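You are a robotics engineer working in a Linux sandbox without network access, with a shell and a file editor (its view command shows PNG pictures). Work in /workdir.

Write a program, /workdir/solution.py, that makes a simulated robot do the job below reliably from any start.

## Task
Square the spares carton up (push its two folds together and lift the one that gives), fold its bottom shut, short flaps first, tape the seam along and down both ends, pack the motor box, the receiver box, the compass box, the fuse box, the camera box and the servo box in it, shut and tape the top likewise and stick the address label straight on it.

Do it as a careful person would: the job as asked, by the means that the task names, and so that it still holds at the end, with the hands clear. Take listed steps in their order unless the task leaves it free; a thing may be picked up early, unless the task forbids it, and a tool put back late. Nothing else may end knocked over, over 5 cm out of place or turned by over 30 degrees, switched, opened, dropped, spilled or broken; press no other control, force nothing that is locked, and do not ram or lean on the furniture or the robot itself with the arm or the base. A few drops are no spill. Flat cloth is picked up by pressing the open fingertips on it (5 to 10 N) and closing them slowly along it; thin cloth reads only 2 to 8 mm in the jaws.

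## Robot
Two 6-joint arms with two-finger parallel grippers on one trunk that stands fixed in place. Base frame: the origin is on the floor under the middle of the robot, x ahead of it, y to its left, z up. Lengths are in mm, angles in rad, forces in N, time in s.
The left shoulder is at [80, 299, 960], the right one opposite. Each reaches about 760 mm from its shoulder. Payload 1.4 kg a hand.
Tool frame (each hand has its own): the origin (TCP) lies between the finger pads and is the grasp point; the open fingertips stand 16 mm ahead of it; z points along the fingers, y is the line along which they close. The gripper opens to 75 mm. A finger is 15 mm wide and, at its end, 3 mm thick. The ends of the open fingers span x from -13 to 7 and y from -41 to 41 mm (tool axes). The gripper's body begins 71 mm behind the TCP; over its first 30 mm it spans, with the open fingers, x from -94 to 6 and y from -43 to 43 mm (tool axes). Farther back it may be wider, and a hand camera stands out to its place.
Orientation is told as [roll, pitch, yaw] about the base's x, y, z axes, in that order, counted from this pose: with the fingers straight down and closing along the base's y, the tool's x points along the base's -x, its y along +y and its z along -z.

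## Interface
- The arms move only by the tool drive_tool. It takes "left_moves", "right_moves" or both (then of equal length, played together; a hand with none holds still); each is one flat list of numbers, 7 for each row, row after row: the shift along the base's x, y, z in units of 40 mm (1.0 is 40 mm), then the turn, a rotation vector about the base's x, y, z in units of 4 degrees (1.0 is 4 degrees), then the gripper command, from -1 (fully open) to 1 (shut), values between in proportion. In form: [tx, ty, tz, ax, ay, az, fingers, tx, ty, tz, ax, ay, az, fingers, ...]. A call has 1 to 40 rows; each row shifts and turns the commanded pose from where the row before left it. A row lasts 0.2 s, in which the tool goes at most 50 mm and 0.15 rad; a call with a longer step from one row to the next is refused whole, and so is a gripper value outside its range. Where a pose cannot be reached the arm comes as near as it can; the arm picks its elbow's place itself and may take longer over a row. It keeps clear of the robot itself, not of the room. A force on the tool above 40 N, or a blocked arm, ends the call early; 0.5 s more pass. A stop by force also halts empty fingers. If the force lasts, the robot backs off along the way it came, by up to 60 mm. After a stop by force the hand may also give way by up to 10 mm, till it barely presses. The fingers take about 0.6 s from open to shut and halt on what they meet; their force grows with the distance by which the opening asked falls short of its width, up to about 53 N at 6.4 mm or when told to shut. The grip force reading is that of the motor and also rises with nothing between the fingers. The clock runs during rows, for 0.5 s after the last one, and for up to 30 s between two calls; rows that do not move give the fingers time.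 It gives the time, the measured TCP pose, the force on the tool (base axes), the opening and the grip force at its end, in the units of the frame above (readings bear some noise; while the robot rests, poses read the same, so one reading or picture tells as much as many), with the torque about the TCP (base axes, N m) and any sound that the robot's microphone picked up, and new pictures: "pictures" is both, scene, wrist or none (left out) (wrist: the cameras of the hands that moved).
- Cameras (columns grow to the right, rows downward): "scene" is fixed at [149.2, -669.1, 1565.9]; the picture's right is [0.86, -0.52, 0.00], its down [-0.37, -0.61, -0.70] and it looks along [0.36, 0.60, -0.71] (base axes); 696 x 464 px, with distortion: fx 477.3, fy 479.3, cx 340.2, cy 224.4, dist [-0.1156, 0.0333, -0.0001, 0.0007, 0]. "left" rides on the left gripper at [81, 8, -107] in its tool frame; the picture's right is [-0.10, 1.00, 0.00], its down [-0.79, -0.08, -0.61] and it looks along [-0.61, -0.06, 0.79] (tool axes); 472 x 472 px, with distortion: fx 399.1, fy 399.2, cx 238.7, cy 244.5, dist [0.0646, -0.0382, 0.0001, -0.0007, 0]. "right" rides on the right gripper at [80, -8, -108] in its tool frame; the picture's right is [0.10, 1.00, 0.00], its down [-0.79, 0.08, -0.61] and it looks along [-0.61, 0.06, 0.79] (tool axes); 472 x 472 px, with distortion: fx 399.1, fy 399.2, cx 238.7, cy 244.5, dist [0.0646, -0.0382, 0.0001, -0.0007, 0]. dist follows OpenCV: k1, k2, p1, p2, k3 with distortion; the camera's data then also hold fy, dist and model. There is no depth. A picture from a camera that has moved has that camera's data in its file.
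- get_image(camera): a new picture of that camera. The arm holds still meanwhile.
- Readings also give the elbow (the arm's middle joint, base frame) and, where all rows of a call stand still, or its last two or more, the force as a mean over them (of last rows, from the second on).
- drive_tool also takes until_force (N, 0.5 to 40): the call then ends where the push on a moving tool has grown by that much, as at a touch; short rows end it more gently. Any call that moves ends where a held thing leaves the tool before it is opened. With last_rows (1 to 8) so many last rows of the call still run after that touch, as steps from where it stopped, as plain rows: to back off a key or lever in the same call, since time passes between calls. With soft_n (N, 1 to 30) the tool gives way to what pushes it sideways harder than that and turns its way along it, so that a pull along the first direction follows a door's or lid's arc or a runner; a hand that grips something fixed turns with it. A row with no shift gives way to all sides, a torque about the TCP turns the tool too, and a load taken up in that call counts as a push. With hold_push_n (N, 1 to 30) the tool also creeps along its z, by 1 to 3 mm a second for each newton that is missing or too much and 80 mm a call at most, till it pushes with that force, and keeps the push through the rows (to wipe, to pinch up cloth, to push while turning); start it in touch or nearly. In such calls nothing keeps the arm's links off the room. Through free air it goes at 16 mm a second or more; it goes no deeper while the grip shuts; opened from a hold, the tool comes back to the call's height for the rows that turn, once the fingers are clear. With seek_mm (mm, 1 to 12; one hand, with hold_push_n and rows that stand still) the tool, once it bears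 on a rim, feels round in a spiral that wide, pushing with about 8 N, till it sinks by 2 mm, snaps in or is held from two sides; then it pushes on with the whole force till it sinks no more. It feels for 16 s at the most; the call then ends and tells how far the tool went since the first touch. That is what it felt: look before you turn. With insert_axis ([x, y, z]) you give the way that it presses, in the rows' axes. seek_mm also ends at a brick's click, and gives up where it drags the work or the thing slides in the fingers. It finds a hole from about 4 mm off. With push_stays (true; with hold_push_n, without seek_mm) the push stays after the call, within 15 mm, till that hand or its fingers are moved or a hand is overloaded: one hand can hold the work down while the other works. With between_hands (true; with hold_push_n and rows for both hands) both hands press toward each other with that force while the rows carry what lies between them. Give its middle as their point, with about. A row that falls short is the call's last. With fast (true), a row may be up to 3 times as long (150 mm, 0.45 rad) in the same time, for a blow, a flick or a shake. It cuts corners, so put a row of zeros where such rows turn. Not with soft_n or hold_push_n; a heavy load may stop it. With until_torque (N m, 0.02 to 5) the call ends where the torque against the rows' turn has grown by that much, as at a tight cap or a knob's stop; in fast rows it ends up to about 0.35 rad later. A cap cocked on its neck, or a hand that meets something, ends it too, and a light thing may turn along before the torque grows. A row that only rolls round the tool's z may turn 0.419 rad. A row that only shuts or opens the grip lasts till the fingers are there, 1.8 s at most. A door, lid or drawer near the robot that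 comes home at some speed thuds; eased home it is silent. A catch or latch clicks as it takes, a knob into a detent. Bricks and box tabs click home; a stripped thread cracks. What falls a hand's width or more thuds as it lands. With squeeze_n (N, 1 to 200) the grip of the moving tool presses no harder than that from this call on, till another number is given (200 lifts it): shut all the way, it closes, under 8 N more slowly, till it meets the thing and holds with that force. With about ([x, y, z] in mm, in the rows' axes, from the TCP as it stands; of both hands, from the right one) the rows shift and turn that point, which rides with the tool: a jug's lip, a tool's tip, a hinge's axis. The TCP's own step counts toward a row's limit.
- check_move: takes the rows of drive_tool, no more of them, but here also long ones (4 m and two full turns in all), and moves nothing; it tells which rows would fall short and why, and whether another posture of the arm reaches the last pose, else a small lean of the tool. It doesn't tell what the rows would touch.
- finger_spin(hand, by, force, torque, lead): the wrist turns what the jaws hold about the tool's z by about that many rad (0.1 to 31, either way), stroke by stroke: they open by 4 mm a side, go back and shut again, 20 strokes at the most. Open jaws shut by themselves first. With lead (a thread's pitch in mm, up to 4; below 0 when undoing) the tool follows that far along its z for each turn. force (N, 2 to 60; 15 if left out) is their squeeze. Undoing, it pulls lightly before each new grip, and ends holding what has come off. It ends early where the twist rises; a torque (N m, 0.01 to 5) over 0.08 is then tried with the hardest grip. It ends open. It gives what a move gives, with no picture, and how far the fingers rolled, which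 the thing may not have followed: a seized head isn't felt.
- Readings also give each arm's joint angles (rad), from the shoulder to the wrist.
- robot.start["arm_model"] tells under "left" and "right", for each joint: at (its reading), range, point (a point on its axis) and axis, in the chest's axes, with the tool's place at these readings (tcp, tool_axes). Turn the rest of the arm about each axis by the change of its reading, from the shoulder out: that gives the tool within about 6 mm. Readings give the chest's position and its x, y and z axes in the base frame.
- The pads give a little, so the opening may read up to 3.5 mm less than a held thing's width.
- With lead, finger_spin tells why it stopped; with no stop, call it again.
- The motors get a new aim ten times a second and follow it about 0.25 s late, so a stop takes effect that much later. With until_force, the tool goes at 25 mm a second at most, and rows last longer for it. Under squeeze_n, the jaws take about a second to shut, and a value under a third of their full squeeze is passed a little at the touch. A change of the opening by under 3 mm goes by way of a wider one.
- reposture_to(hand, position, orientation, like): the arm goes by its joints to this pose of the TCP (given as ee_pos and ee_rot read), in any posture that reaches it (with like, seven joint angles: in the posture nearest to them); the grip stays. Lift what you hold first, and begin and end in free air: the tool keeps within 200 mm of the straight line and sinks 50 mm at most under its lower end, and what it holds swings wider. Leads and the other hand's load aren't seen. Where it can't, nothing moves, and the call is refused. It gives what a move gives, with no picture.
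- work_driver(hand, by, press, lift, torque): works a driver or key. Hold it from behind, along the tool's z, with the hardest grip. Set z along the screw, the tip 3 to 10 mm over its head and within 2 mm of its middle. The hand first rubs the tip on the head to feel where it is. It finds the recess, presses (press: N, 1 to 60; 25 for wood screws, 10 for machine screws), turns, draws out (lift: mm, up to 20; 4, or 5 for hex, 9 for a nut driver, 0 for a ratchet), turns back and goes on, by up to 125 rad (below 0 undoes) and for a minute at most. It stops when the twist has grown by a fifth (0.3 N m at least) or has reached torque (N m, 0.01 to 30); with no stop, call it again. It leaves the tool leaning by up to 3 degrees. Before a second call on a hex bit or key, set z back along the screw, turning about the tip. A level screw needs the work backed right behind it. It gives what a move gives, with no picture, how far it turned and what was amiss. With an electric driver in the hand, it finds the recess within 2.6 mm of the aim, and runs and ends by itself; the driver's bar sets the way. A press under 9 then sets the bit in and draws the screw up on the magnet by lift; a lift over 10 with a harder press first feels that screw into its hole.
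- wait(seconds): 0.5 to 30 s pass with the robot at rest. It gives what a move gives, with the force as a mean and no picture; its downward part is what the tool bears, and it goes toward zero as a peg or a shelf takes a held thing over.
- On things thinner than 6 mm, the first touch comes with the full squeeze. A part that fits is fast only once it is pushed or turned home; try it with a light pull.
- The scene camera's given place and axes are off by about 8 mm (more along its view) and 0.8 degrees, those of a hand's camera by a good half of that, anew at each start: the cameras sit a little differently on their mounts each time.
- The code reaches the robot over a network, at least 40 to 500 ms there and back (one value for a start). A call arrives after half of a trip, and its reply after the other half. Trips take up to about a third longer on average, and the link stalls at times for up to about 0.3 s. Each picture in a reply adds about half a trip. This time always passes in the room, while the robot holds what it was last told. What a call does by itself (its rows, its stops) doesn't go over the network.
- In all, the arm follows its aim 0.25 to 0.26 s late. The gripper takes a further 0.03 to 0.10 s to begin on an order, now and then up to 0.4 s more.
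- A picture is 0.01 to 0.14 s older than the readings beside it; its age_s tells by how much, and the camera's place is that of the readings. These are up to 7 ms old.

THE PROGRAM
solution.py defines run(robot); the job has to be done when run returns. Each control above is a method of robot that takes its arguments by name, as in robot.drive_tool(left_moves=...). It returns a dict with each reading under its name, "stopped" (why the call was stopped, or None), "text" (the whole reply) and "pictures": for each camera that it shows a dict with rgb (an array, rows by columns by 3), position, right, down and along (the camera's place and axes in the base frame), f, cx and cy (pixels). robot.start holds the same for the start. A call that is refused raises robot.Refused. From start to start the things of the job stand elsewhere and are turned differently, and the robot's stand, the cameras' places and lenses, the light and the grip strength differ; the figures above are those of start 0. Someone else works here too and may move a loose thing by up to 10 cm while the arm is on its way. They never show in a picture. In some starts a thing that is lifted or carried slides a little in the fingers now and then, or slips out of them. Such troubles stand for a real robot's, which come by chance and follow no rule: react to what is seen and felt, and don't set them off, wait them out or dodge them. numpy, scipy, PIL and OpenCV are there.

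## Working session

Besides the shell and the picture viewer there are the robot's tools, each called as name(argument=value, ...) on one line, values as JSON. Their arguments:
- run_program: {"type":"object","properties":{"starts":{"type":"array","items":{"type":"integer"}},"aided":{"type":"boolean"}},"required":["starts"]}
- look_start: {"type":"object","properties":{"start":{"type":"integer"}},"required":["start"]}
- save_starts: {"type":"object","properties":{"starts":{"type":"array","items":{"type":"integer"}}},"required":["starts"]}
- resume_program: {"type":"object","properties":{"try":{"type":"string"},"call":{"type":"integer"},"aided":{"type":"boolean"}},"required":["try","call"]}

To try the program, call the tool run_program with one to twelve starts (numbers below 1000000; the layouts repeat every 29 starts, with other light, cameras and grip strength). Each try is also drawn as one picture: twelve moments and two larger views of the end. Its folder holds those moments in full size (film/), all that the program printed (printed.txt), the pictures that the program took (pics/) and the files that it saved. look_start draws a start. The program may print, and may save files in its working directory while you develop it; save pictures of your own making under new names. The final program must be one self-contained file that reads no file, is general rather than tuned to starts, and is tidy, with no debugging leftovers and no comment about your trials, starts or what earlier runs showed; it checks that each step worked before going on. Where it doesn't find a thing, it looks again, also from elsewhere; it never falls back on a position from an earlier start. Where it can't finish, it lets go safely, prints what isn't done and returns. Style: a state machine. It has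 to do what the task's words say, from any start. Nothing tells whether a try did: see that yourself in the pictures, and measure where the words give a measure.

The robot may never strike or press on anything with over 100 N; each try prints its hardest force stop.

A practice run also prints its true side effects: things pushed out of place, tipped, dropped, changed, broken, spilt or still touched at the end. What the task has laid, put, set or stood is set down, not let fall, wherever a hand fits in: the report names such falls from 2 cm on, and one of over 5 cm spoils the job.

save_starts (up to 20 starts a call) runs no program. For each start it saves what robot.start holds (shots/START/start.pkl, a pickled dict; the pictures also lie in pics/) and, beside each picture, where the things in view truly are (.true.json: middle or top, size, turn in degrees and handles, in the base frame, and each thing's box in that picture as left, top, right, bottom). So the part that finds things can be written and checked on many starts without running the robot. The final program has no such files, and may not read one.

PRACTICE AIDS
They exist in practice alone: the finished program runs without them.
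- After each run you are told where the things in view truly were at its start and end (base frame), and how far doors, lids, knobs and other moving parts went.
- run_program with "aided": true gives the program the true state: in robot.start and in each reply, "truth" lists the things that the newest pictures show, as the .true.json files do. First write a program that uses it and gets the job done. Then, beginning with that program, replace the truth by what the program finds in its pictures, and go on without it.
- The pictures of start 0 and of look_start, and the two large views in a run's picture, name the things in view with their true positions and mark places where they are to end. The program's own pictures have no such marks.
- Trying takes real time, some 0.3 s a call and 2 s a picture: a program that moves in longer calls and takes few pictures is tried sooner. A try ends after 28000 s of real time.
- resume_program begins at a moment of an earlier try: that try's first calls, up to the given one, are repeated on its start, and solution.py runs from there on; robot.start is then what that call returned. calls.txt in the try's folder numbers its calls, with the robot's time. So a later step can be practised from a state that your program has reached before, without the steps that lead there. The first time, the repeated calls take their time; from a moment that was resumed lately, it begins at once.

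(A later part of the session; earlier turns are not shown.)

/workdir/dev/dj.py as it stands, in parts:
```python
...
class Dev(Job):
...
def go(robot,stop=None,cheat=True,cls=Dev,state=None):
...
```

View /workdir/runs/062_start145/film.png

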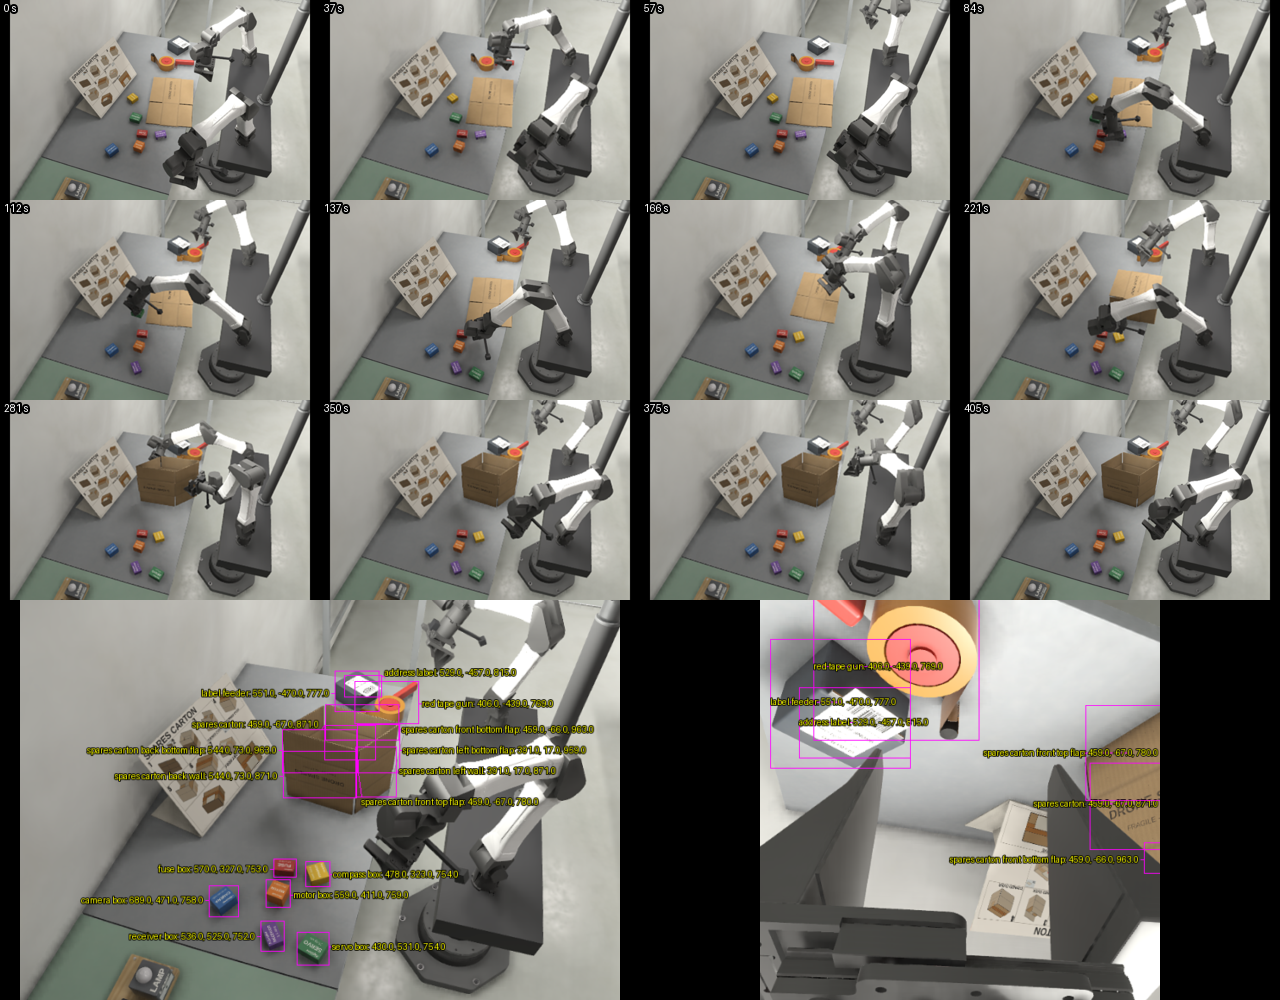

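```bash
cd /workdir; ls runs/062_start145 runs/062_start145/film; tail -70 runs/062_start145/calls.txt | cut -c1-220; ls runs/062_start145/pics | grep png | tail -40; cat dev/sp.py; cat dev/wrap.py; cat dev/dj.py
```

```text
runs/062_start145:
calls.txt
film
film.png
pics
printed.txt
solution.py

runs/062_start145/film:
00_0s.png
01_37s.png
02_57s.png
03_84s.png
04_112s.png
05_137s.png
06_166s.png
07_221s.png
08_281s.png
09_350s.png
10_375s.png
11_405s.png
152 272.2 s drive_tool
153 273.7 s drive_tool
154 276.6 s drive_tool
155 277.6 s drive_tool
156 278.6 s drive_tool
157 281.0 s drive_tool
158 281.8 s drive_tool
159 284.6 s drive_tool
160 285.6 s drive_tool
161 286.6 s drive_tool
162 289.8 s drive_tool
163 290.8 s drive_tool
164 293.8 s drive_tool
165 297.0 s drive_tool
166 300.6 s drive_tool
167 300.7 s get_image
168 303.5 s drive_tool
169 303.6 s get_image
170 303.7 s get_image
171 309.5 s drive_tool
172 310.3 s drive_tool
173 311.4 s drive_tool
174 312.4 s drive_tool
175 313.4 s drive_tool
176 316.8 s drive_tool
177 317.8 s drive_tool
178 318.8 s drive_tool
179 321.4 s drive_tool
180 324.4 s drive_tool
181 327.4 s drive_tool
182 327.5 s get_image
183 330.4 s drive_tool
184 330.5 s get_image
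185 330.6 s get_image
186 337.1 s drive_tool
187 338.4 s drive_tool
188 339.5 s drive_tool
189 342.2 s drive_tool
190 343.1 s drive_tool
191 344.1 s drive_tool
192 346.9 s drive_tool
193 349.9 s drive_tool
194 352.6 s drive_tool
195 352.6 s get_image
196 355.9 s drive_tool
197 356.0 s get_image
198 356.1 s get_image
199 364.4 s drive_tool
200 365.3 s drive_tool
201 366.3 s drive_tool
202 367.3 s drive_tool
203 368.3 s drive_tool
204 371.3 s drive_tool
205 372.3 s drive_tool
206 375.3 s drive_tool
207 378.3 s drive_tool
208 381.1 s drive_tool
209 381.2 s get_image
210 384.5 s drive_tool
211 384.6 s get_image
212 384.7 s get_image
213 391.9 s drive_tool
214 392.7 s drive_tool
215 393.8 s drive_tool
216 394.7 s drive_tool
217 397.4 s drive_tool
218 398.3 s drive_tool
219 399.3 s drive_tool
220 402.3 s drive_tool
221 405.3 s drive_tool
078_left.png
083_left.png
084_scene.png
086_left.png
087_scene.png
094_left.png
099_left.png
100_scene.png
102_left.png
103_scene.png
110_left.png
112_right.png
113_scene.png
121_left.png
124_right.png
125_scene.png
137_left.png
139_right.png
140_scene.png
153_left.png
155_right.png
156_scene.png
158_left.png
160_right.png
161_scene.png
174_left.png
176_right.png
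177_scene.png
195_left.png
197_right.png
198_scene.png
211_left.png
213_right.png
214_scene.png
225_left.png
227_right.png
228_scene.png
240_left.png
242_right.png
243_scene.png
"""contact sheet of a run's own pics: sp.py RUN H cols 279l ..."""
import sys,cv2,glob,numpy as np
R=glob.glob(f'/workdir/runs/{sys.argv[1]}*')[0]; H=int(sys.argv[2]); cols=int(sys.argv[3]); ims=[]
for a in sys.argv[4:]:
    c={'s':'scene','S':'scene','l':'left','r':'right'}[a[-1]]; im=cv2.imread(f'{R}/pics/{int(a[:-1]):03d}_{c}.png')
    if im is None: print('missing',a); continue
    if a[-1]=='s': im=im[60:320,150:410]
    im=cv2.resize(im,(int(im.shape[1]*H/im.shape[0]),H),interpolation=cv2.INTER_AREA if H<im.shape[0] else cv2.INTER_CUBIC)
    cv2.putText(im,a,(4,16),0,.55,(0,0,255),2); ims.append(im)
rows=[np.hstack(ims[i:i+cols]) for i in range(0,len(ims),cols)]; W=max(r.shape[1] for r in rows)
cv2.imwrite('/workdir/v/a.png',np.vstack([np.pad(r,((0,0),(0,W-r.shape[1]),(0,0))) for r in rows]))
import sys; sys.path.insert(0,'/workdir/dev')
from dj import *
Dev.limit=3
def run(robot): go(robot,cheat=False)
"""development wrapper round the job: logging, truth, snapshots, offline fake"""
import os; os.environ.setdefault('OMP_NUM_THREADS','1')
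import sys,glob,pickle,time,builtins,traceback,types
sys.path[:0]=['/workdir/src','/workdir/dev']
from e_job import *
from see import truths
np.set_printoptions(precision=2, suppress=True, linewidth=200)
I=lambda v:'['+' '.join(f'{x+0:.0f}' for x in np.round(v)+0)+']'
PARTS=[('upper',4),('fore',9),('wrist',11),('tip',21),('finger',33),('fbase',41),('body',47),('motor',50),('rod',54),('cam',55),('load',999)]
FINE={}
def key(r): return np.r_[r['clock'],r['left_ee_pos'],r['right_ee_pos']]
def show(t): return f"{t.name}{I(t.middle)}"+(f" D{t.seam:.0f} sh{t.shear:.0f} fl{I(t.flaps)}" if t.name=='carton' else f" y{bearing(t.axes[:,0]):.0f}")
class Spy:
    def __init__(s,robot,job): s.r=robot; s.job=job; s.start=robot.start; s.Refused=robot.Refused
    def __getattr__(s,k):
        def call(**a):
            r=getattr(s.r,k)(**a); s.job.n+=1; s.job.keep(r); return r
        return call
class Dev(Job):
    cheat=True; stop=None
    def __init__(s,robot):
        super().__init__(robot); s.robot=Spy(robot,s); s.n=0; s.truth={}; s.shift_=(np.zeros(3),np.eye(3)); s.clock=0; s.state='survey'; s.keep(robot.start)
        for v in s.surveyed: v.n=0
    def say(s,*a):
        with open('log.txt','a') as f: builtins.print(*a,file=f)
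    def dump(s,x):
        with open('log.pkl','ab') as f: pickle.dump(x,f)
    def keep(s,r):
        for t in r.get('truth') or []: s.truth[t['name']]=dict(t,n=s.n)
        s.clock=r.get('clock',s.clock)
        s.dump(dict({k:v for k,v in r.items() if k!='pictures'},n=s.n,joints={h:a.joints for h,a in s.arms.items()},widths={h:a.width for h,a in s.arms.items()},forces={h:a.aim.force for h,a in s.arms.items()},weights={h:a.load.weight for h,a in s.arms.items()},pictures={c:{k:v for k,v in P.items() if k!='rgb'} for c,P in (r.get('pictures') or {}).items()}))
        for c,P in (r.get('pictures') or {}).items(): cv2.imwrite(f'p{s.n:03d}_{c}.png',np.ascontiguousarray(P['rgb'][:,:,::-1]))
    def true(s,name,since):
        T=[t for t in s.truth.values() if t['n']>=since and {'feeder':'label'}.get(name,name) in t['name']]
        t=truths(T).get(name) if T else None
        if t is None: return
        p,R=s.shift_; t=replace(t,name=name,place=R@t.place+p,axes=R@t.axes)
        if name=='carton' and abs(t.axes[2,1])>.7:
            if t.axes[2,1]<0: t=replace(t,axes=t.axes*[1,-1,-1],shear=180-t.shear,flaps=t.flaps[[6,5,4,7,2,1,0,3]])
            if t.axes[:,0]@heading(100)>0: t=replace(t,axes=t.axes*[-1,1,-1],flaps=t.flaps[[2,3,0,1,6,7,4,5]])
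        return t
    def miss(s,a,t):
        if t is None: return '?'
        per=360/len(a.likes()); o=f"d{I(a.middle-t.middle)}{wrap(bearing(a.axes[:,0])-bearing(t.axes[:,0]),per):+.0f}"
        if a.name=='carton': o+=f" true sh{t.shear:.0f} fl{I(t.flaps)}".replace('nan','.')+(f' TILT{np.degrees(np.arccos(abs(t.axes[2]).max())):.0f}' if abs(t.axes[2]).max()<.998 else '')
        return o
    def angles(s):
        o=[]
        for k,t in s.truth.items():
            if t['n']==s.n and 'now' in t:
                if 'wall' in k: o.append(f"th={180-t['now'] if 'back' in k else t['now']:.0f}")
                elif abs(t['now'])>3 and abs(t['now']-90)>3: o.append(''.join(w[0] for w in k.split()[2:4])+f"={t['now']:.0f}")
        return ' '.join(sorted(set(o)))
    def view(s,c):
        v=super().view(c); v.n=s.n; return v
    def travel(s,**g):
        s.quiet=True
        try: super().travel(**g)
        finally: s.quiet=False
    quiet=False; mute=('park_gun','clear_boxes','centre_carton','stow_gun','return_gun')
    fine={}; pics=()
    def play(s,rows,**o):
        k=FINE.get(s.state)
        if not k or s.quiet or s.n<FINE.get('after',0) or FINE.get('side','left' if 'left' in rows[0] else 'right') not in rows[0]: return super().play(rows,**o)
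        for i in range(0,len(rows),k):
            super().play(rows[i:i+k],**o); [s.view(c) for c in FINE.get('pics',())]
    def send(s,**a):
        r=super().send(**a); out=f"#{s.n}"
        for h,arm in s.arms.items():
            if h+'_moves' in a: out+=f" {h[0].upper()}{I(arm.reached())} e{I(arm.reached()-arm.aim.spot)} F{I(arm.force+arm.load.weight*Z)} w{arm.width:.0f}"
        ex=' '.join(l for l in r['text'].split('\n') if not l.startswith(('clock','left_','right_','chest','left joints','right joints','stops so far'))).replace('out of reach, approached as far as the arm can','')[:220]
        if ex.strip() or not (s.quiet or s.state in s.mute): s.say('  '+out,s.angles(),'!! '+ex if ex.strip() else '')
        return r
    def take_stock(s):
        super().take_stock(); s.surveyed=[]
        P=[(t.middle,s.true(k,0).middle) for k,t in s.things.items() if k!='sheet' and s.true(k,0)]; A,B=np.array(P).transpose(1,0,2); a,b=[(Q-Q.mean(0))[:,:2]@[1,1j] for Q in (A,B)]
        R=about(2,np.angle((a*b.conj()).sum())); s.shift_=((A.mean(0)-R@B.mean(0))*[1,1,0],R)
        s.say(' stock',I(s.shift_[0]),show(s.things['sheet']),*[k[:3]+s.miss(t,s.true(k,0))[:16] for k,t in s.things.items() if k!='sheet'])
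    def locate(s,views,guesses,*a,**k):
        s.dump(dict(locate=[v.n for v in views],guesses=guesses,things=dict(s.things),errors=s.sight.errors,true=s.true(guesses[0].name,views[0].n),state=s.state))
        LAST.clear(); f=super().locate(views,guesses,*a,**k); t=s.true(guesses[0].name,views[0].n)
        s.say(f' see{[v.n for v in views]}',show(f)+' '+s.miss(f,t) if f else 'NONE '+(show(t) if t else ''),f'sup{s.best.support:.2f}/{s.best.count}')
        if s.cheat and t and t.name=='carton' and (f is None or norm(f.place-t.place)>8 or abs(wrap(f.seam-t.seam))>4) and abs(t.axes[2]).max()>.99:
            s.say(' !! CHEAT'); g=guesses[0]; f=s.things['carton']=replace(t,axes=g.slid(t.place,t.seam-g.seam).axes,flaps=np.where(np.isnan(t.flaps),g.flaps,t.flaps))
        return f
    def regard_hold(s,side,*v):
        LAST.clear(); name,g0=s.held[side].lay.name,s.held[side].grip; g=super().regard_hold(side,*v); T=[t for t in s.truth.values() if t['n']>=s.n-len(v)-1 and name in t['name']]; p,R=s.shift_
        s.say(f' hold#{s.n}',name,I(g.place-g0.place),I(np.degrees(turn_of(g.axes@g0.axes.T))),'d'+I(g.thing(name,s.arms[side].now()).middle-R@T[0]['centre']-p) if T else '?',f'sup{s.best.support:.2f}/{s.best.count}'); return g
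    def enter(s,state):
        if s.stop and s.stop(s,state): return None
        s.state=state
        if state!='survey' and not s.__dict__.pop('resumed',0):
            r=s.robot.wait(seconds=.5); pickle.dump({k:v for k,v in vars(s).items() if k not in('robot','stop','cheat')},open(f'state{s.n}.pkl','wb')); np.save(f'state{s.n}.npy',key(r))
        s.say(f'== {state} #{s.n} t={s.clock:.0f}')
        return super().enter(state)
    limit=2
    def recover(s,state):
        s.say('!! TROUBLE',sys.exc_info()[1]); [s.view(c) for c in DOUBTS]
        if sum(s.failures.values())>=s.limit: return None
        return super().recover(state)
    @property
    def best(s): return max(LAST,key=lambda f:(f.thing is s.things.get(f.thing.name),f.support))
LAST=[]; _fit=Sight.fit
def fit(s,*a,**k):
    r=_fit(s,*a,**k); LAST.append(r[0])
    if r[0].thing.name=='label' and a[1][0][1][2]: Dev.say(s,f' labelfit sup{r[0].support:.2f}/{r[0].count}',I(r[0].thing.place-a[1][0][0].place))
    return r
_sh=Sight.showing
def showing(s,t,v):
    r=_sh(s,t,v)
    if t.name in BOXES: Dev.say(s,f' showing {t.name} {r:.2f}')
    return r
Sight.showing=showing
Sight.fit=fit
def go(robot,stop=None,cheat=True,cls=Dev,state=None):
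    j=cls(robot); j.stop=stop; j.cheat=cheat
    if robot.start['clock']>1:
        f=min(sorted(glob.glob('/workdir/runs/*/state*.npy'))[::-1],key=lambda f:norm(np.load(f)-key(robot.start))); vars(j).update(pickle.load(open(f[:-3]+'pkl','rb'))); j.resumed=1; j.heard=[]; j.say('resumed',f,norm(np.load(f)-key(robot.start)).round(1))
    state=state or j.state
    try:
        j.run(state)
    except Trouble as e: j.say('!! TROUBLE',e); [j.view(c) for c in DOUBTS]
    except Exception: j.say('!! '+traceback.format_exc()); [j.view(c) for c in DOUBTS]
    j.say(f'== end #{j.n} t={j.clock:.0f}')
```

```bash
cd /workdir; sed -n 105,166p runs/062_start145/calls.txt | tr '\n' ';'; echo; ls runs/062_start147/pics | grep png | tail -30 | tr '\n' ' '; python3 dev/sp.py 062_start145 260 6 137l 139r 140s 153l 155r 156s 158l 160r 161s 174l 176r 177s 195l 197r 198s 211l 213r 214s
```

```text
105 166.2 s get_image;106 167.8 s drive_tool;107 169.9 s drive_tool;108 170.9 s drive_tool;109 173.5 s drive_tool;110 175.9 s drive_tool;111 178.5 s drive_tool;112 182.3 s drive_tool;113 189.1 s drive_tool;114 191.0 s drive_tool;115 191.1 s get_image;116 194.0 s drive_tool;117 194.1 s get_image;118 194.2 s get_image;119 195.9 s drive_tool;120 198.3 s drive_tool;121 199.3 s drive_tool;122 202.2 s drive_tool;123 204.0 s drive_tool;124 208.2 s drive_tool;125 210.6 s drive_tool;126 217.0 s drive_tool;127 221.2 s drive_tool;128 223.3 s drive_tool;129 223.3 s get_image;130 225.1 s drive_tool;131 225.1 s get_image;132 225.3 s get_image;133 232.2 s drive_tool;134 232.3 s get_image;135 234.6 s drive_tool;136 234.7 s get_image;137 234.8 s get_image;138 240.7 s drive_tool;139 242.4 s drive_tool;140 247.6 s drive_tool;141 248.6 s drive_tool;142 249.6 s drive_tool;143 251.2 s drive_tool;144 252.5 s drive_tool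;145 258.2 s drive_tool;146 260.1 s drive_tool;147 263.6 s drive_tool;148 263.6 s get_image;149 266.7 s drive_tool;150 266.8 s get_image;151 266.9 s get_image;152 272.2 s drive_tool;153 273.7 s drive_tool;154 276.6 s drive_tool;155 277.6 s drive_tool;156 278.6 s drive_tool;157 281.0 s drive_tool;158 281.8 s drive_tool;159 284.6 s drive_tool;160 285.6 s drive_tool;161 286.6 s drive_tool;162 289.8 s drive_tool;163 290.8 s drive_tool;164 293.8 s drive_tool;165 297.0 s drive_tool;166 300.6 s drive_tool;
116_scene.png 118_left.png 119_scene.png 125_left.png 128_right.png 129_scene.png 137_left.png 139_right.png 140_scene.png 152_left.png 154_right.png 155_scene.png 168_left.png 170_right.png 171_scene.png 183_left.png 186_right.png 187_scene.png 207_left.png 209_right.png 210_scene.png 223_left.png 225_right.png 226_scene.png 236_left.png 238_right.png 239_scene.png 250_left.png 252_right.png 253_scene.png 
```

View /workdir/v/a.png

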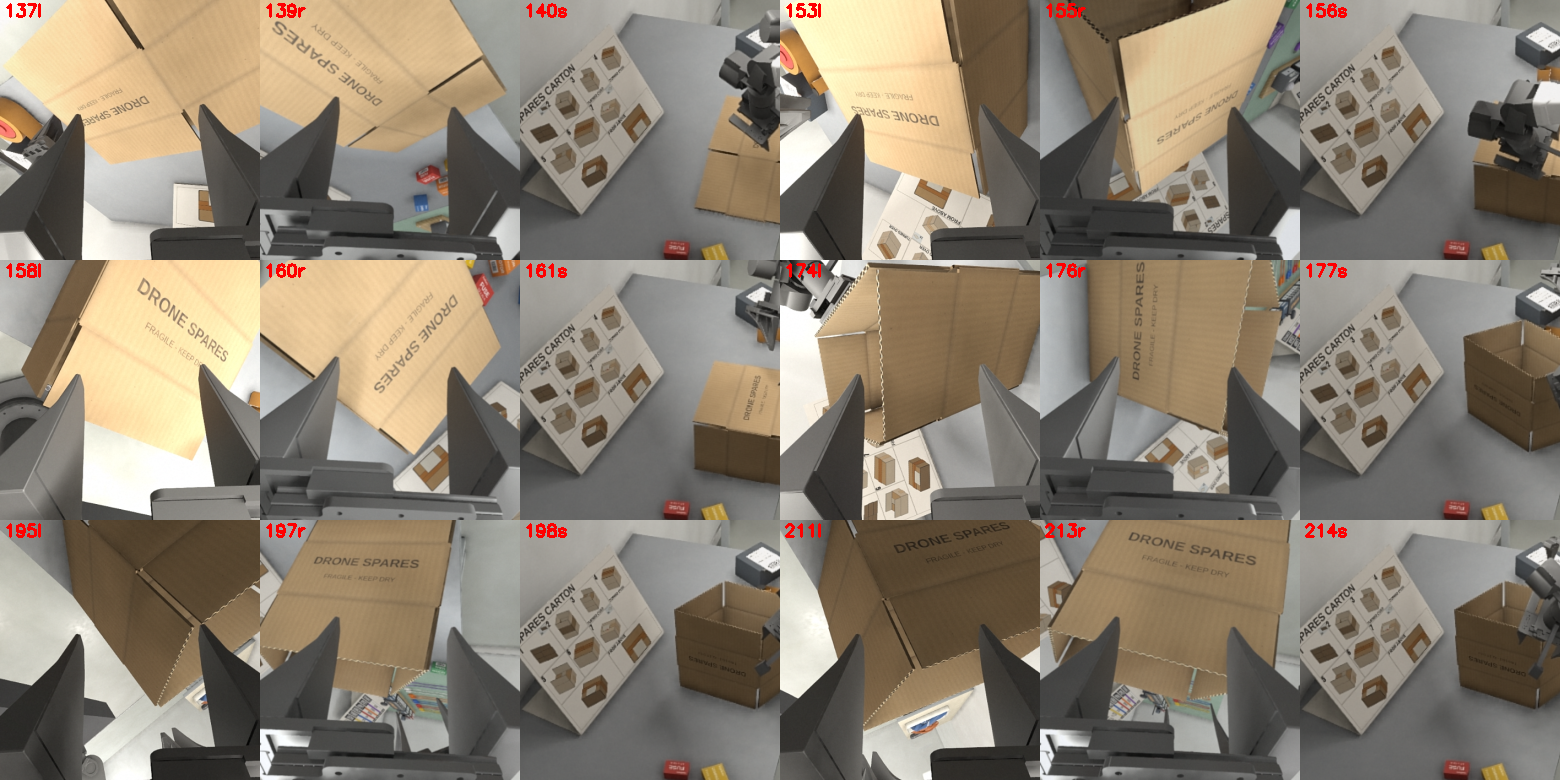

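```bash
cd /workdir; cp solution.py solution_062.py; rm -rf src_062; cp -r src src_062; cat > solution.py <<'E'
import sys; sys.path.insert(0,'/workdir/dev')
from dj import *
Dev.limit=3
def run(robot): go(robot,cheat=False,stop=lambda s,st: st=='fold_short_flaps')
E
python3 dev/sp.py 062_start147 260 6 152l 154r 155s 168l 170r 171s 183l 186r 187s 207l 209r 210s; cat dev/lq dev/sm; cat dev/sh.py | head -30
```

```text
#!/bin/bash
/workdir/dev/ll $1 $2 $3 ${4:-170} | sed -E 's/ (lb|rb|lt|rt)=-?[0-9]+//g; s/ !! heard://; s/ fl\[[^]]*\]//g'
#!/bin/bash
# summary of runs
for d in $(ls -d /workdir/runs/${1}*); do echo -n "--- $(basename $d): "; grep -E "^==|TROUBLE|NONE|thud|Error|crack" $d/log.txt | sed -E 's/^== //; s/ t=.*//; s/^  (#[0-9]+).*heard:/\1 heard/; s/ \(the readings.*//; s/; the commanded.*//; s/a move ended early: //' | cut -c1-110 | awk '{if($1==p&&NF==2)printf "%s",$2; else printf " %s",$0; p=$1} END{print ""}'; done
import sys,cv2,glob,numpy as np
R=glob.glob(f'/workdir/runs/{sys.argv[1]}*')[0]; H=int(sys.argv[2]); cols=int(sys.argv[3]); ims=[]
for a in sys.argv[4:]:
    c={'s':'scene','S':'scene','l':'left','r':'right'}[a[-1]]; im=cv2.imread(f'{R}/p{int(a[:-1]):03d}_{c}.png')
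    if im is None: print('missing',a); continue
    if a[-1]=='s': im=im[90:350,190:450]
    im=cv2.resize(im,(int(im.shape[1]*H/im.shape[0]),H),interpolation=cv2.INTER_AREA if H<im.shape[0] else cv2.INTER_CUBIC)
    cv2.putText(im,a,(4,16),0,.55,(0,0,255),2); ims.append(im)
rows=[np.hstack(ims[i:i+cols]) for i in range(0,len(ims),cols)]; W=max(r.shape[1] for r in rows)
cv2.imwrite('/workdir/v/a.png',np.vstack([np.pad(r,((0,0),(0,W-r.shape[1]),(0,0))) for r in rows]))
```

run_program(starts=[145,147,152], aided=true)

```text
start 145: the program ran to its end; ended at 287 s after 163 calls; force stops 0; side effects: none; picture: runs/063_start145/film.png
truly, at the start (base frame, mm): spares carton middle [465.0, 122.0, 742.0], turned -81.0 degrees; motor box middle [559.0, 411.0, 759.0], turned -7.0 degrees; spares carton inside top [421.0, 115.0, 823.0], turned -81.0 degrees; receiver box middle [473.0, 306.0, 752.0], turned -152.0 degrees; compass box middle [708.0, 99.0, 754.0], turned 151.0 degrees; fuse box middle [570.0, 327.0, 753.0], turned 9.0 degrees; camera box middle [689.0, 471.0, 758.0], turned 60.0 degrees; servo box middle [639.0, 235.0, 754.0], turned -5.0 degrees; address label middle [529.0, -457.0, 815.0], turned -121.0 degrees; spares carton back bottom flap middle [401.0, -51.0, 751.0], turned to 0.0 degrees (shut 90.0, open 0.0); spares carton right bottom flap middle [410.0, -80.0, 745.0], turned to -0.0 degrees (shut 90.0, open 0.0); spares carton front bottom flap middle [375.0, 107.0, 742.0], turned to 0.0 degrees (shut 90.0, open 0.0); spares carton left bottom flap middle [374.0, 137.0, 748.0], turned to 0.0 degrees (shut 90.0, open 0.0); spares carton back wall middle [491.0, -36.0, 751.0], turned to 178.0 degrees (shut 90.0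, open 0.0); spares carton left wall middle [460.0, 152.0, 748.0], turned to 2.0 degrees (shut 90.0, open 0.0); spares carton back top flap middle [582.0, -21.0, 751.0], turned to 0.0 degrees (shut 90.0, open 0.0)
truly, at the end (base frame, mm): spares carton middle [374.0, -71.0, 871.0], turned -54.0 degrees; motor box middle [559.0, 411.0, 759.0], turned -7.0 degrees; receiver box middle [536.0, 526.0, 752.0], turned -50.0 degrees; compass box middle [473.0, 318.0, 754.0], turned -150.0 degrees; fuse box middle [570.0, 327.0, 753.0], turned 9.0 degrees; camera box middle [689.0, 471.0, 758.0], turned 60.0 degrees; servo box middle [429.0, 529.0, 754.0], turned 50.0 degrees; address label middle [529.0, -457.0, 815.0], turned -121.0 degrees; spares carton left bottom flap middle [374.0, 68.0, 959.0], turned to 0.1 degrees (shut 90.0, open 0.0); spares carton front bottom flap middle [374.0, -71.0, 963.0], turned to 0.7 degrees (shut 90.0, open 0.0); spares carton right bottom flap middle [506.0, -113.0, 959.0], turned to 0.2 degrees (shut 90.0, open 0.0); spares carton left wall middle [374.0, 68.0, 871.0], turned to 90.1 degrees (shut 90.0, open 0.0); spares carton back bottom flap middle [506.0, 26.0, 963.0], turned to 0.0 degrees (shut 90.0, open 0.0); spares carton right wall middle [506.0, -113.0, 871.0], turned to 90.1 degrees (shut 90.0, open 0.0); spares carton left top flap middle [374.0, 68.0, 784.0], turned to 0.1 degrees (shut 90.0, open 0.0); spares carton back wall middle [506.0, 26.0, 871.0], turned to 89.9 degrees (shut 90.0, open 0.0)
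truly, parts that move: spares carton back bottom flap turns from 90 (shut) to 0 (open) degrees: 0 at the start, 0 to 0 on the way, 0 at the end; spares carton right bottom flap turns from 90 (shut) to 0 (open) degrees: -0 at the start, -0 to 0.2 on the way, 0.2 at the end; spares carton front bottom flap turns from 90 (shut) to 0 (open) degrees: 0 at the start, 0 to 0.7 on the way, 0.7 at the end; spares carton left bottom flap turns from 90 (shut) to 0 (open) degrees: 0 at the start, 0 to 0.1 on the way, 0.1 at the end; spares carton back wall turns from 90 (shut) to 0 (open) degrees: 178 at the start, 45 to 178 on the way, 89.9 at the end; spares carton left wall turns from 90 (shut) to 0 (open) degrees: 2 at the start, 2 to 135 on the way, 90.1 at the end; spares carton back top flap turns from 90 (shut) to 0 (open) degrees: 0 at the start, 0 to 0 on the way, 0 at the end; spares carton left top flap turns from 90 (shut) to 0 (open) degrees: 0 at the start, 0 to 0.1 on the way, 0.1 at the end

start 147: the program ran to its end; ended at 327 s after 175 calls; force stops 0; side effects: none; picture: runs/063_start147/film.png
truly, at the start (base frame, mm): spares carton middle [505.0, 74.0, 742.0], turned -84.0 degrees; motor box middle [395.0, 270.0, 759.0], turned 100.0 degrees; spares carton inside top [461.0, 70.0, 823.0], turned -84.0 degrees; receiver box middle [543.0, 374.0, 752.0], turned -1.0 degrees; compass box middle [474.0, 282.0, 754.0], turned 163.0 degrees; fuse box middle [568.0, 254.0, 753.0], turned 117.0 degrees; camera box middle [663.0, 248.0, 758.0], turned -13.0 degrees; servo box middle [673.0, 369.0, 754.0], turned 74.0 degrees; address label middle [626.0, -447.0, 815.0], turned -93.0 degrees; spares carton back bottom flap middle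 [431.0, -94.0, 751.0], turned to 0.0 degrees (shut 90.0, open 0.0); spares carton front bottom flap middle [414.0, 65.0, 742.0], turned to 0.0 degrees (shut 90.0, open 0.0); spares carton left bottom flap middle [415.0, 95.0, 748.0], turned to 0.0 degrees (shut 90.0, open 0.0); spares carton right bottom flap middle [438.0, -124.0, 745.0], turned to -0.0 degrees (shut 90.0, open 0.0); spares carton left wall middle [502.0, 104.0, 748.0], turned to 2.0 degrees (shut 90.0, open 0.0); spares carton back wall middle [522.0, -85.0, 751.0], turned to 178.0 degrees (shut 90.0, open 0.0); spares carton left top flap middle [589.0, 113.0, 748.0], turned to 0.0 degrees (shut 90.0, open 0.0)
truly, at the end (base frame, mm): spares carton middle [375.0, -69.0, 871.0], turned -53.0 degrees; motor box middle [530.0, 528.0, 759.0], turned 3.0 degrees; servo box middle [673.0, 369.0, 754.0], turned 74.0 degrees; address label middle [626.0, -447.0, 815.0], turned -93.0 degrees; spares carton left bottom flap middle [374.0, 69.0, 959.0], turned to 0.0 degrees (shut 90.0, open 0.0); spares carton front bottom flap middle [376.0, -69.0, 963.0], turned to 0.1 degrees (shut 90.0, open 0.0); spares carton left wall middle [374.0, 69.0, 871.0], turned to 89.2 degrees (shut 90.0, open 0.0); spares carton right bottom flap middle [509.0, -110.0, 959.0], turned to 0.0 degrees (shut 90.0, open 0.0); spares carton back bottom flap middle [507.0, 28.0, 963.0], turned to -0.0 degrees (shut 90.0, open 0.0); spares carton right wall middle [509.0, -110.0, 871.0], turned to 89.2 degrees (shut 90.0, open 0.0); spares carton left top flap middle [374.0, 69.0, 784.0], turned to 0.0 degrees (shut 90.0, open 0.0); spares carton back wall middle [507.0, 28.0, 871.0], turned to 90.8 degrees (shut 90.0, open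 0.0); spares carton front top flap middle [376.0, -69.0, 780.0], turned to 0.4 degrees (shut 90.0, open 0.0); spares carton right top flap middle [509.0, -109.0, 784.0], turned to 0.6 degrees (shut 90.0, open 0.0); spares carton back top flap middle [507.0, 28.0, 780.0], turned to 0.0 degrees (shut 90.0, open 0.0); red tape gun middle [426.0, -428.0, 769.0], turned 50.0 degrees
truly, parts that move: spares carton back bottom flap turns from 90 (shut) to 0 (open) degrees: 0 at the start, 0 to 0 on the way, -0 at the end; spares carton front bottom flap turns from 90 (shut) to 0 (open) degrees: 0 at the start, 0 to 0.2 on the way, 0.1 at the end; spares carton left bottom flap turns from 90 (shut) to 0 (open) degrees: 0 at the start, 0 to 0 on the way, 0 at the end; spares carton right bottom flap turns from 90 (shut) to 0 (open) degrees: -0 at the start, -0 to -0 on the way, 0 at the end; spares carton left wall turns from 90 (shut) to 0 (open) degrees: 2 at the start, 2 to 135 on the way, 89.2 at the end; spares carton back wall turns from 90 (shut) to 0 (open) degrees: 178 at the start, 45 to 178 on the way, 90.8 at the end; spares carton left top flap turns from 90 (shut) to 0 (open) degrees: 0 at the start, 0 to 0 on the way, 0 at the end; spares carton front top flap turns from 90 (shut) to 0 (open) degrees: 0 at the start, 0 to 0.4 on the way, 0.4 at the end

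start 152: the program ran to its end; ended at 263 s after 143 calls; force stops 0; side effects: none; picture: runs/063_start152/film.png
truly, at the start (base frame, mm): spares carton middle [299.0, 133.0, 742.0], turned -73.0 degrees; motor box middle [476.0, 552.0, 759.0], turned -139.0 degrees; spares carton inside top [257.0, 121.0, 823.0], turned -73.0 degrees; receiver box middle [349.0, 452.0, 752.0], turned 129.0 degrees; compass box middle [554.0, 183.0, 754.0], turned 64.0 degrees; fuse box middle [513.0, 315.0, 753.0], turned -93.0 degrees; camera box middle [559.0, -8.0, 758.0], turned -17.0 degrees; servo box middle [374.0, 373.0, 754.0], turned -8.0 degrees; address label middle [477.0, -415.0, 815.0], turned -61.0 degrees; spares carton back bottom flap middle [258.0, -46.0, 751.0], turned to 0.0 degrees (shut 90.0, open 0.0); spares carton back wall middle [345.0, -20.0, 751.0], turned to 178.0 degrees (shut 90.0, open 0.0); spares carton front bottom flap middle [212.0, 107.0, 742.0], turned to 0.0 degrees (shut 90.0, open 0.0); spares carton left bottom flap middle [207.0, 137.0, 748.0], turned to 0.0 degrees (shut 90.0, open 0.0); spares carton back top flap middle [433.0, 6.0, 751.0], turned to 0.0 degrees (shut 90.0, open 0.0); spares carton left wall middle [291.0, 162.0, 748.0], turned to 2.0 degrees (shut 90.0, open 0.0); spares carton front top flap middle [387.0, 160.0, 742.0], turned to 0.0 degrees (shut 90.0, open 0.0)
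truly, at the end (base frame, mm): spares carton middle [389.0, -64.0, 871.0], turned -45.0 degrees; motor box middle [476.0, 552.0, 759.0], turned -139.0 degrees; receiver box middle [349.0, 452.0, 752.0], turned 129.0 degrees; fuse box middle [513.0, 315.0, 753.0], turned -93.0 degrees; camera box middle [549.0, 470.0, 758.0], turned -49.0 degrees; servo box middle [374.0, 373.0, 754.0], turned -8.0 degrees; address label middle [477.0, -415.0, 815.0], turned -61.0 degrees; spares carton left bottom flap middle [378.0, 62.0, 959.0], turned to 0.1 degrees (shut 90.0, open 0.0); spares carton front bottom flap middle [389.0, -64.0, 963.0], turned to 0.1 degrees (shut 90.0, open 0.0); spares carton left wall middle [378.0, 62.0, 871.0], turned to 79.1 degrees (shut 90.0, open 0.0); spares carton right bottom flap middle [535.0, -97.0, 959.0], turned to 0.2 degrees (shut 90.0, open 0.0); spares carton back bottom flap middle [524.0, 29.0, 963.0], turned to 0.0 degrees (shut 90.0, open 0.0); spares carton right wall middle [536.0, -97.0, 871.0], turned to 79.1 degrees (shut 90.0, open 0.0); spares carton left top flap middle [378.0, 62.0, 784.0], turned to 0.3 degrees (shut 90.0, open 0.0); spares carton back wall middle [524.0, 29.0, 871.0], turned to 100.9 degrees (shut 90.0, open 0.0); spares carton front top flap middle [389.0, -64.0, 780.0], turned to 0.3 degrees (shut 90.0, open 0.0)
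truly, parts that move: spares carton back bottom flap turns from 90 (shut) to 0 (open) degrees: 0 at the start, 0 to 0 on the way, 0 at the end; spares carton back wall turns from 90 (shut) to 0 (open) degrees: 178 at the start, 45 to 178 on the way, 100.9 at the end; spares carton front bottom flap turns from 90 (shut) to 0 (open) degrees: 0 at the start, 0 to 0.1 on the way, 0.1 at the end; spares carton left bottom flap turns from 90 (shut) to 0 (open) degrees: 0 at the start, 0 to 0.1 on the way, 0.1 at the end; spares carton back top flap turns from 90 (shut) to 0 (open) degrees: 0 at the start, 0 to 0 on the way, 0 at the end; spares carton left wall turns from 90 (shut) to 0 (open) degrees: 2 at the start, 2 to 135 on the way, 79.1 at the end; spares carton front top flap turns from 90 (shut) to 0 (open) degrees: 0 at the start, 0 to 0.3 on the way, 0.3 at the end; spares carton left top flap turns from 90 (shut) to 0 (open) degrees: 0 at the start, 0 to 0.4 on the way, 0.3 at the end
```

```bash
cd /workdir; for s in 145 147 152; do echo "#### $s"; grep -E "stock|TROUBLE" runs/063_start$s/log.txt | cut -c1-300; awk '/== open_carton/{p=1} p' runs/063_start$s/log.txt | cut -c1-200; done
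```

```text
#### 145
 stock [0 -2 0] sheet[790 72 740] y-9 card[1 0 0]+0 true  gund[-1 1 0]+0 feed[1 0 0]+0 motd[0 0 0]+0 recd[0 -1 0]+1 comd[-1 0 0]-1 fusd[0 0 0]+0 camd[0 0 0]-1 serd[0 0 0]-0
== open_carton #113 t=177
  #118 L[442 193 740] e[-1 12 0] F[-1 3 6] w0 R[449 -211 740] e[-1 -7 0] F[0 -2 1] w0 th=2 
  #119 L[443 172 770] e[0 -6 -1] F[-2 16 0] w0 R[450 -199 741] e[0 6 1] F[0 -17 1] w0 th=2 
  #120 L[443 135 874] e[-1 1 -1] F[-3 8 2] w0 R[450 -202 741] e[0 2 1] F[2 -6 2] w0 th=39 
  #121 L[444 206 848] e[1 1 1] F[-1 1 0] w0 R[449 -246 763] e[-2 -2 -2] F[1 1 -1] w0 th=17 
== square_carton #122 t=201
 see[124, 126, 127] carton[446 -5 768] D91 sh18 fl[0 0 0 0 1 0 0 0] d[-1 1 0]-0 true sh17 fl[0 . 0 0 . . 0 0] sup0.92/177
  #132 L[440 194 741] e[-1 7 0] F[-1 2 4] w0 R[449 -162 786] e[-1 0 -2] F[-1 -1 1] w50 th=17 
  #133 R[444 19 892] e[-1 5 2] F[-1 -1 8] w50 th=103 
  #134 L[439 319 893] e[1 -1 3] F[0 0 -1] w0 th=103 
  #135 R[441 77 853] e[-3 -5 3] F[-1 -3 10] w50 th=135 
  #136 R[444 -76 932] e[-3 2 -4] F[1 1 1] w50 th=87 
== square_carton #137 t=236
 see[139, 141, 142] NONE carton[444 68 824] D91 sh87 fl[1 0 0 0 nan nan 0 0] sup0.83/209
 see[139, 141, 142, 144, 146, 147] carton[444 68 823] D91 sh87 fl[0 0 0 0 2 0 -1 0] d[0 0 -1]-0 true sh87 fl[1 0 0 0 . . 0 0] sup0.88/482
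== stand_carton #148 t=256
  #152 L[438 206 822] e[-4 0 -1] F[0 -1 -1] w64 R[443 -64 820] e[-3 2 -3] F[1 0 0] w0 th=87 
  #153 L[440 205 822] e[-2 0 0] F[-1 -1 0] w64 R[445 -66 820] e[-1 1 -3] F[1 0 -1] w0 th=87 
  #154 L[440 181 826] e[-2 -3 3] F[1 8 -1] w64 R[451 -43 828] e[5 3 5] F[2 -7 0] w0 th=89 
  #155 L[440 181 839] e[-3 -3 1] F[0 8 -1] w64 R[450 -43 841] e[4 2 3] F[1 -6 -1] w0 th=89 
  #156 L[377 68 874] e[5 -1 6] F[-3 5 1] w64 R[508 -114 879] e[2 2 10] F[3 -5 2] w0 th=90 
  #157 L[360 88 872] e[1 1 3] F[1 -1 0] w64 R[523 -136 872] e[4 -2 3] F[-1 0 1] w0 th=90 
== stand_carton #158 t=280
 see[160, 162, 163] carton[439 -25 871] D126 sh90 fl[0 0 0 0 -1 0 0 0] d[0 0 0]-0 true sh90 fl[. . . 0 0 0 1 0] sup0.95/184
== end #163 t=287
#### 147
 stock [1 -1 0] sheet[747 49 740] y8 card[0 0 0]+0 true  gund[0 1 0]+0 feed[0 0 0]-0 motd[0 0 0]+0 recd[0 0 0]-0 comd[0 0 0]-0 fusd[0 0 0]-0 camd[0 0 0]+0 serd[0 0 0]+0
== open_carton #128 t=216
  #133 L[435 190 739] e[-1 12 -1] F[0 4 5] w0 R[451 -214 739] e[-2 -7 -1] F[0 -2 1] w0 th=2 
  #134 L[435 169 772] e[-2 -7 1] F[-3 16 0] w0 R[450 -204 740] e[-2 3 0] F[1 -17 1] w0 th=2 
  #135 L[437 151 872] e[-1 20 -4] F[0 12 2] w0 R[451 -208 740] e[-1 -1 0] F[2 -6 2] w0 th=2 
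  #136 L[434 171 784] e[-3 -2 -2] F[0 8 1] w0 R[451 -206 739] e[-2 1 -1] F[-2 -11 2] w0 th=2 
  #137 L[438 130 877] e[0 -1 2] F[-1 8 2] w0 R[451 -207 739] e[-1 0 -1] F[0 -6 2] w0 th=40 
  #138 L[435 203 850] e[0 2 2] F[0 0 0] w0 R[451 -251 764] e[-3 -4 -1] F[0 0 0] w0 th=16 
== square_carton #139 t=248
 see[141, 143, 144] carton[444 -8 766] D93 sh17 fl[0 0 0 0 0 0 0 0] d[-1 1 0]-0 true sh17 fl[0 0 0 0 0 . 0 0] sup1.00/156
  #149 L[432 191 741] e[-4 6 0] F[-1 4 4] w0 R[448 -163 783] e[-3 1 -3] F[-1 -1 1] w50 th=17 
  #150 R[439 20 891] e[-4 8 1] F[2 1 7] w51 th=105 
  #151 L[431 319 892] e[2 1 3] F[-2 -1 -1] w0 th=104 
  #152 R[436 73 852] e[-4 -6 2] F[-2 -4 10] w50 th=135 
  #153 R[448 -77 933] e[0 2 -3] F[0 0 -1] w50 th=87 
== square_carton #154 t=285
 see[156, 158, 159] carton[443 67 823] D93 sh87 fl[0 0 -1 -1 0 0 0 0] d[0 1 -1]+0 true sh87 fl[0 0 0 0 . 1 0 0] sup0.91/194
== stand_carton #160 t=292
  #164 R[445 -64 821] e[-4 3 -2] F[0 0 0] w0 th=87 
  #165 R[446 -66 821] e[-3 2 -2] F[0 0 0] w0 th=87 
  #166 L[435 182 825] e[-2 -2 2] F[-2 8 2] w64 R[450 -42 826] e[2 4 3] F[0 -9 1] w0 th=90 
  #167 L[432 181 837] e[-5 -2 -2] F[0 7 -1] w64 R[450 -43 839] e[2 3 1] F[0 -7 0] w0 th=89 
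  #168 L[376 71 873] e[5 2 4] F[-4 5 1] w64 R[507 -113 869] e[1 4 1] F[4 -4 1] w0 th=90 
  #169 L[359 88 871] e[0 1 2] F[0 0 0] w64 R[522 -134 869] e[3 0 0] F[0 0 0] w0 th=89 
== stand_carton #170 t=319
 see[172, 174, 175] carton[442 -21 871] D127 sh91 fl[0 0 0 0 0 0 -1 -1] d[0 0 0]+0 true sh91 fl[0 1 0 0 0 0 0 0] sup0.93/171
== end #175 t=326
#### 152
 stock [-6 1 0] sheet[622 63 740] y1 card[2 -1 0]-0 true gund[0 0 0]+0 feed[-1 0 0]+0 motd[0 1 0]+1 recd[-1 0 0]+0 comd[1 0 0]-0 fusd[0 0 0]+1 camd[0 -1 0]-0 serd[0 0 0]+0
== open_carton #98 t=162
  #103 L[450 191 742] e[-1 10 2] F[1 4 6] w0 R[430 -212 740] e[-2 -8 0] F[-2 -4 3] w0 th=2 
  #104 L[449 171 771] e[-3 -8 1] F[0 18 0] w0 R[433 -200 740] e[1 4 0] F[-2 -17 0] w0 th=9 
  #105 L[448 136 874] e[-1 1 -1] F[-1 8 3] w0 R[433 -204 739] e[1 0 -1] F[1 -6 3] w0 th=39 
  #106 L[452 205 848] e[-1 0 0] F[-3 -1 -1] w0 R[426 -245 765] e[-4 -2 0] F[1 1 0] w0 th=20 
== square_carton #107 t=186
 see[109, 111, 112] carton[443 -4 772] D88 sh21 fl[0 0 0 -1 0 0 0 0] d[-2 2 1]+0 true sh20 fl[0 0 0 0 0 . 0 0] sup0.96/162
  #117 L[451 193 742] e[0 7 1] F[0 4 5] w0 R[436 -161 795] e[-1 -1 -1] F[0 0 0] w50 th=20 
  #118 R[442 18 893] e[-2 5 3] F[0 -1 8] w50 th=103 
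  #119 L[458 318 891] e[2 -1 1] F[0 0 0] w0 th=103 
  #120 R[442 71 854] e[-4 -10 4] F[-2 -4 10] w50 th=135 
  #121 R[443 -77 936] e[3 1 0] F[0 0 0] w50 th=87 
== square_carton #122 t=223
 see[124, 126, 127] carton[449 66 823] D88 sh87 fl[-1 -1 -1 -1 0 0 0 1] d[0 1 -1]+0 true sh87 fl[0 0 0 0 . 0 0 0] sup0.87/205
== stand_carton #128 t=229
  #132 L[453 202 823] e[-1 -1 0] F[0 0 0] w64 R[440 -70 818] e[-3 -1 -5] F[-1 0 1] w0 th=87 
  #133 R[444 -68 821] e[0 0 -2] F[-1 0 0] w0 th=87 
  #134 L[451 182 826] e[-2 0 3] F[-1 9 1] w64 R[452 -43 828] e[8 4 5] F[0 -8 1] w0 th=90 
  #135 L[450 181 839] e[-3 -1 0] F[0 8 -2] w64 R[452 -44 843] e[8 4 4] F[1 -8 -1] w0 th=90 
  #136 L[374 66 879] e[3 -3 10] F[-4 4 1] w64 R[509 -109 878] e[3 7 9] F[4 -3 2] w0 th=79 
  #137 L[359 87 872] e[1 0 3] F[1 -1 0] w64 R[527 -133 872] e[7 2 3] F[-2 1 0] w0 th=79 
== stand_carton #138 t=255
 see[140, 142, 143] carton[451 -18 872] D135 sh100 fl[0 2 -1 -1 0 0 -1 -1] d[1 0 0]+0 true sh101 fl[. 0 0 0 0 0 0 0] sup0.93/210
== end #143 t=262
```

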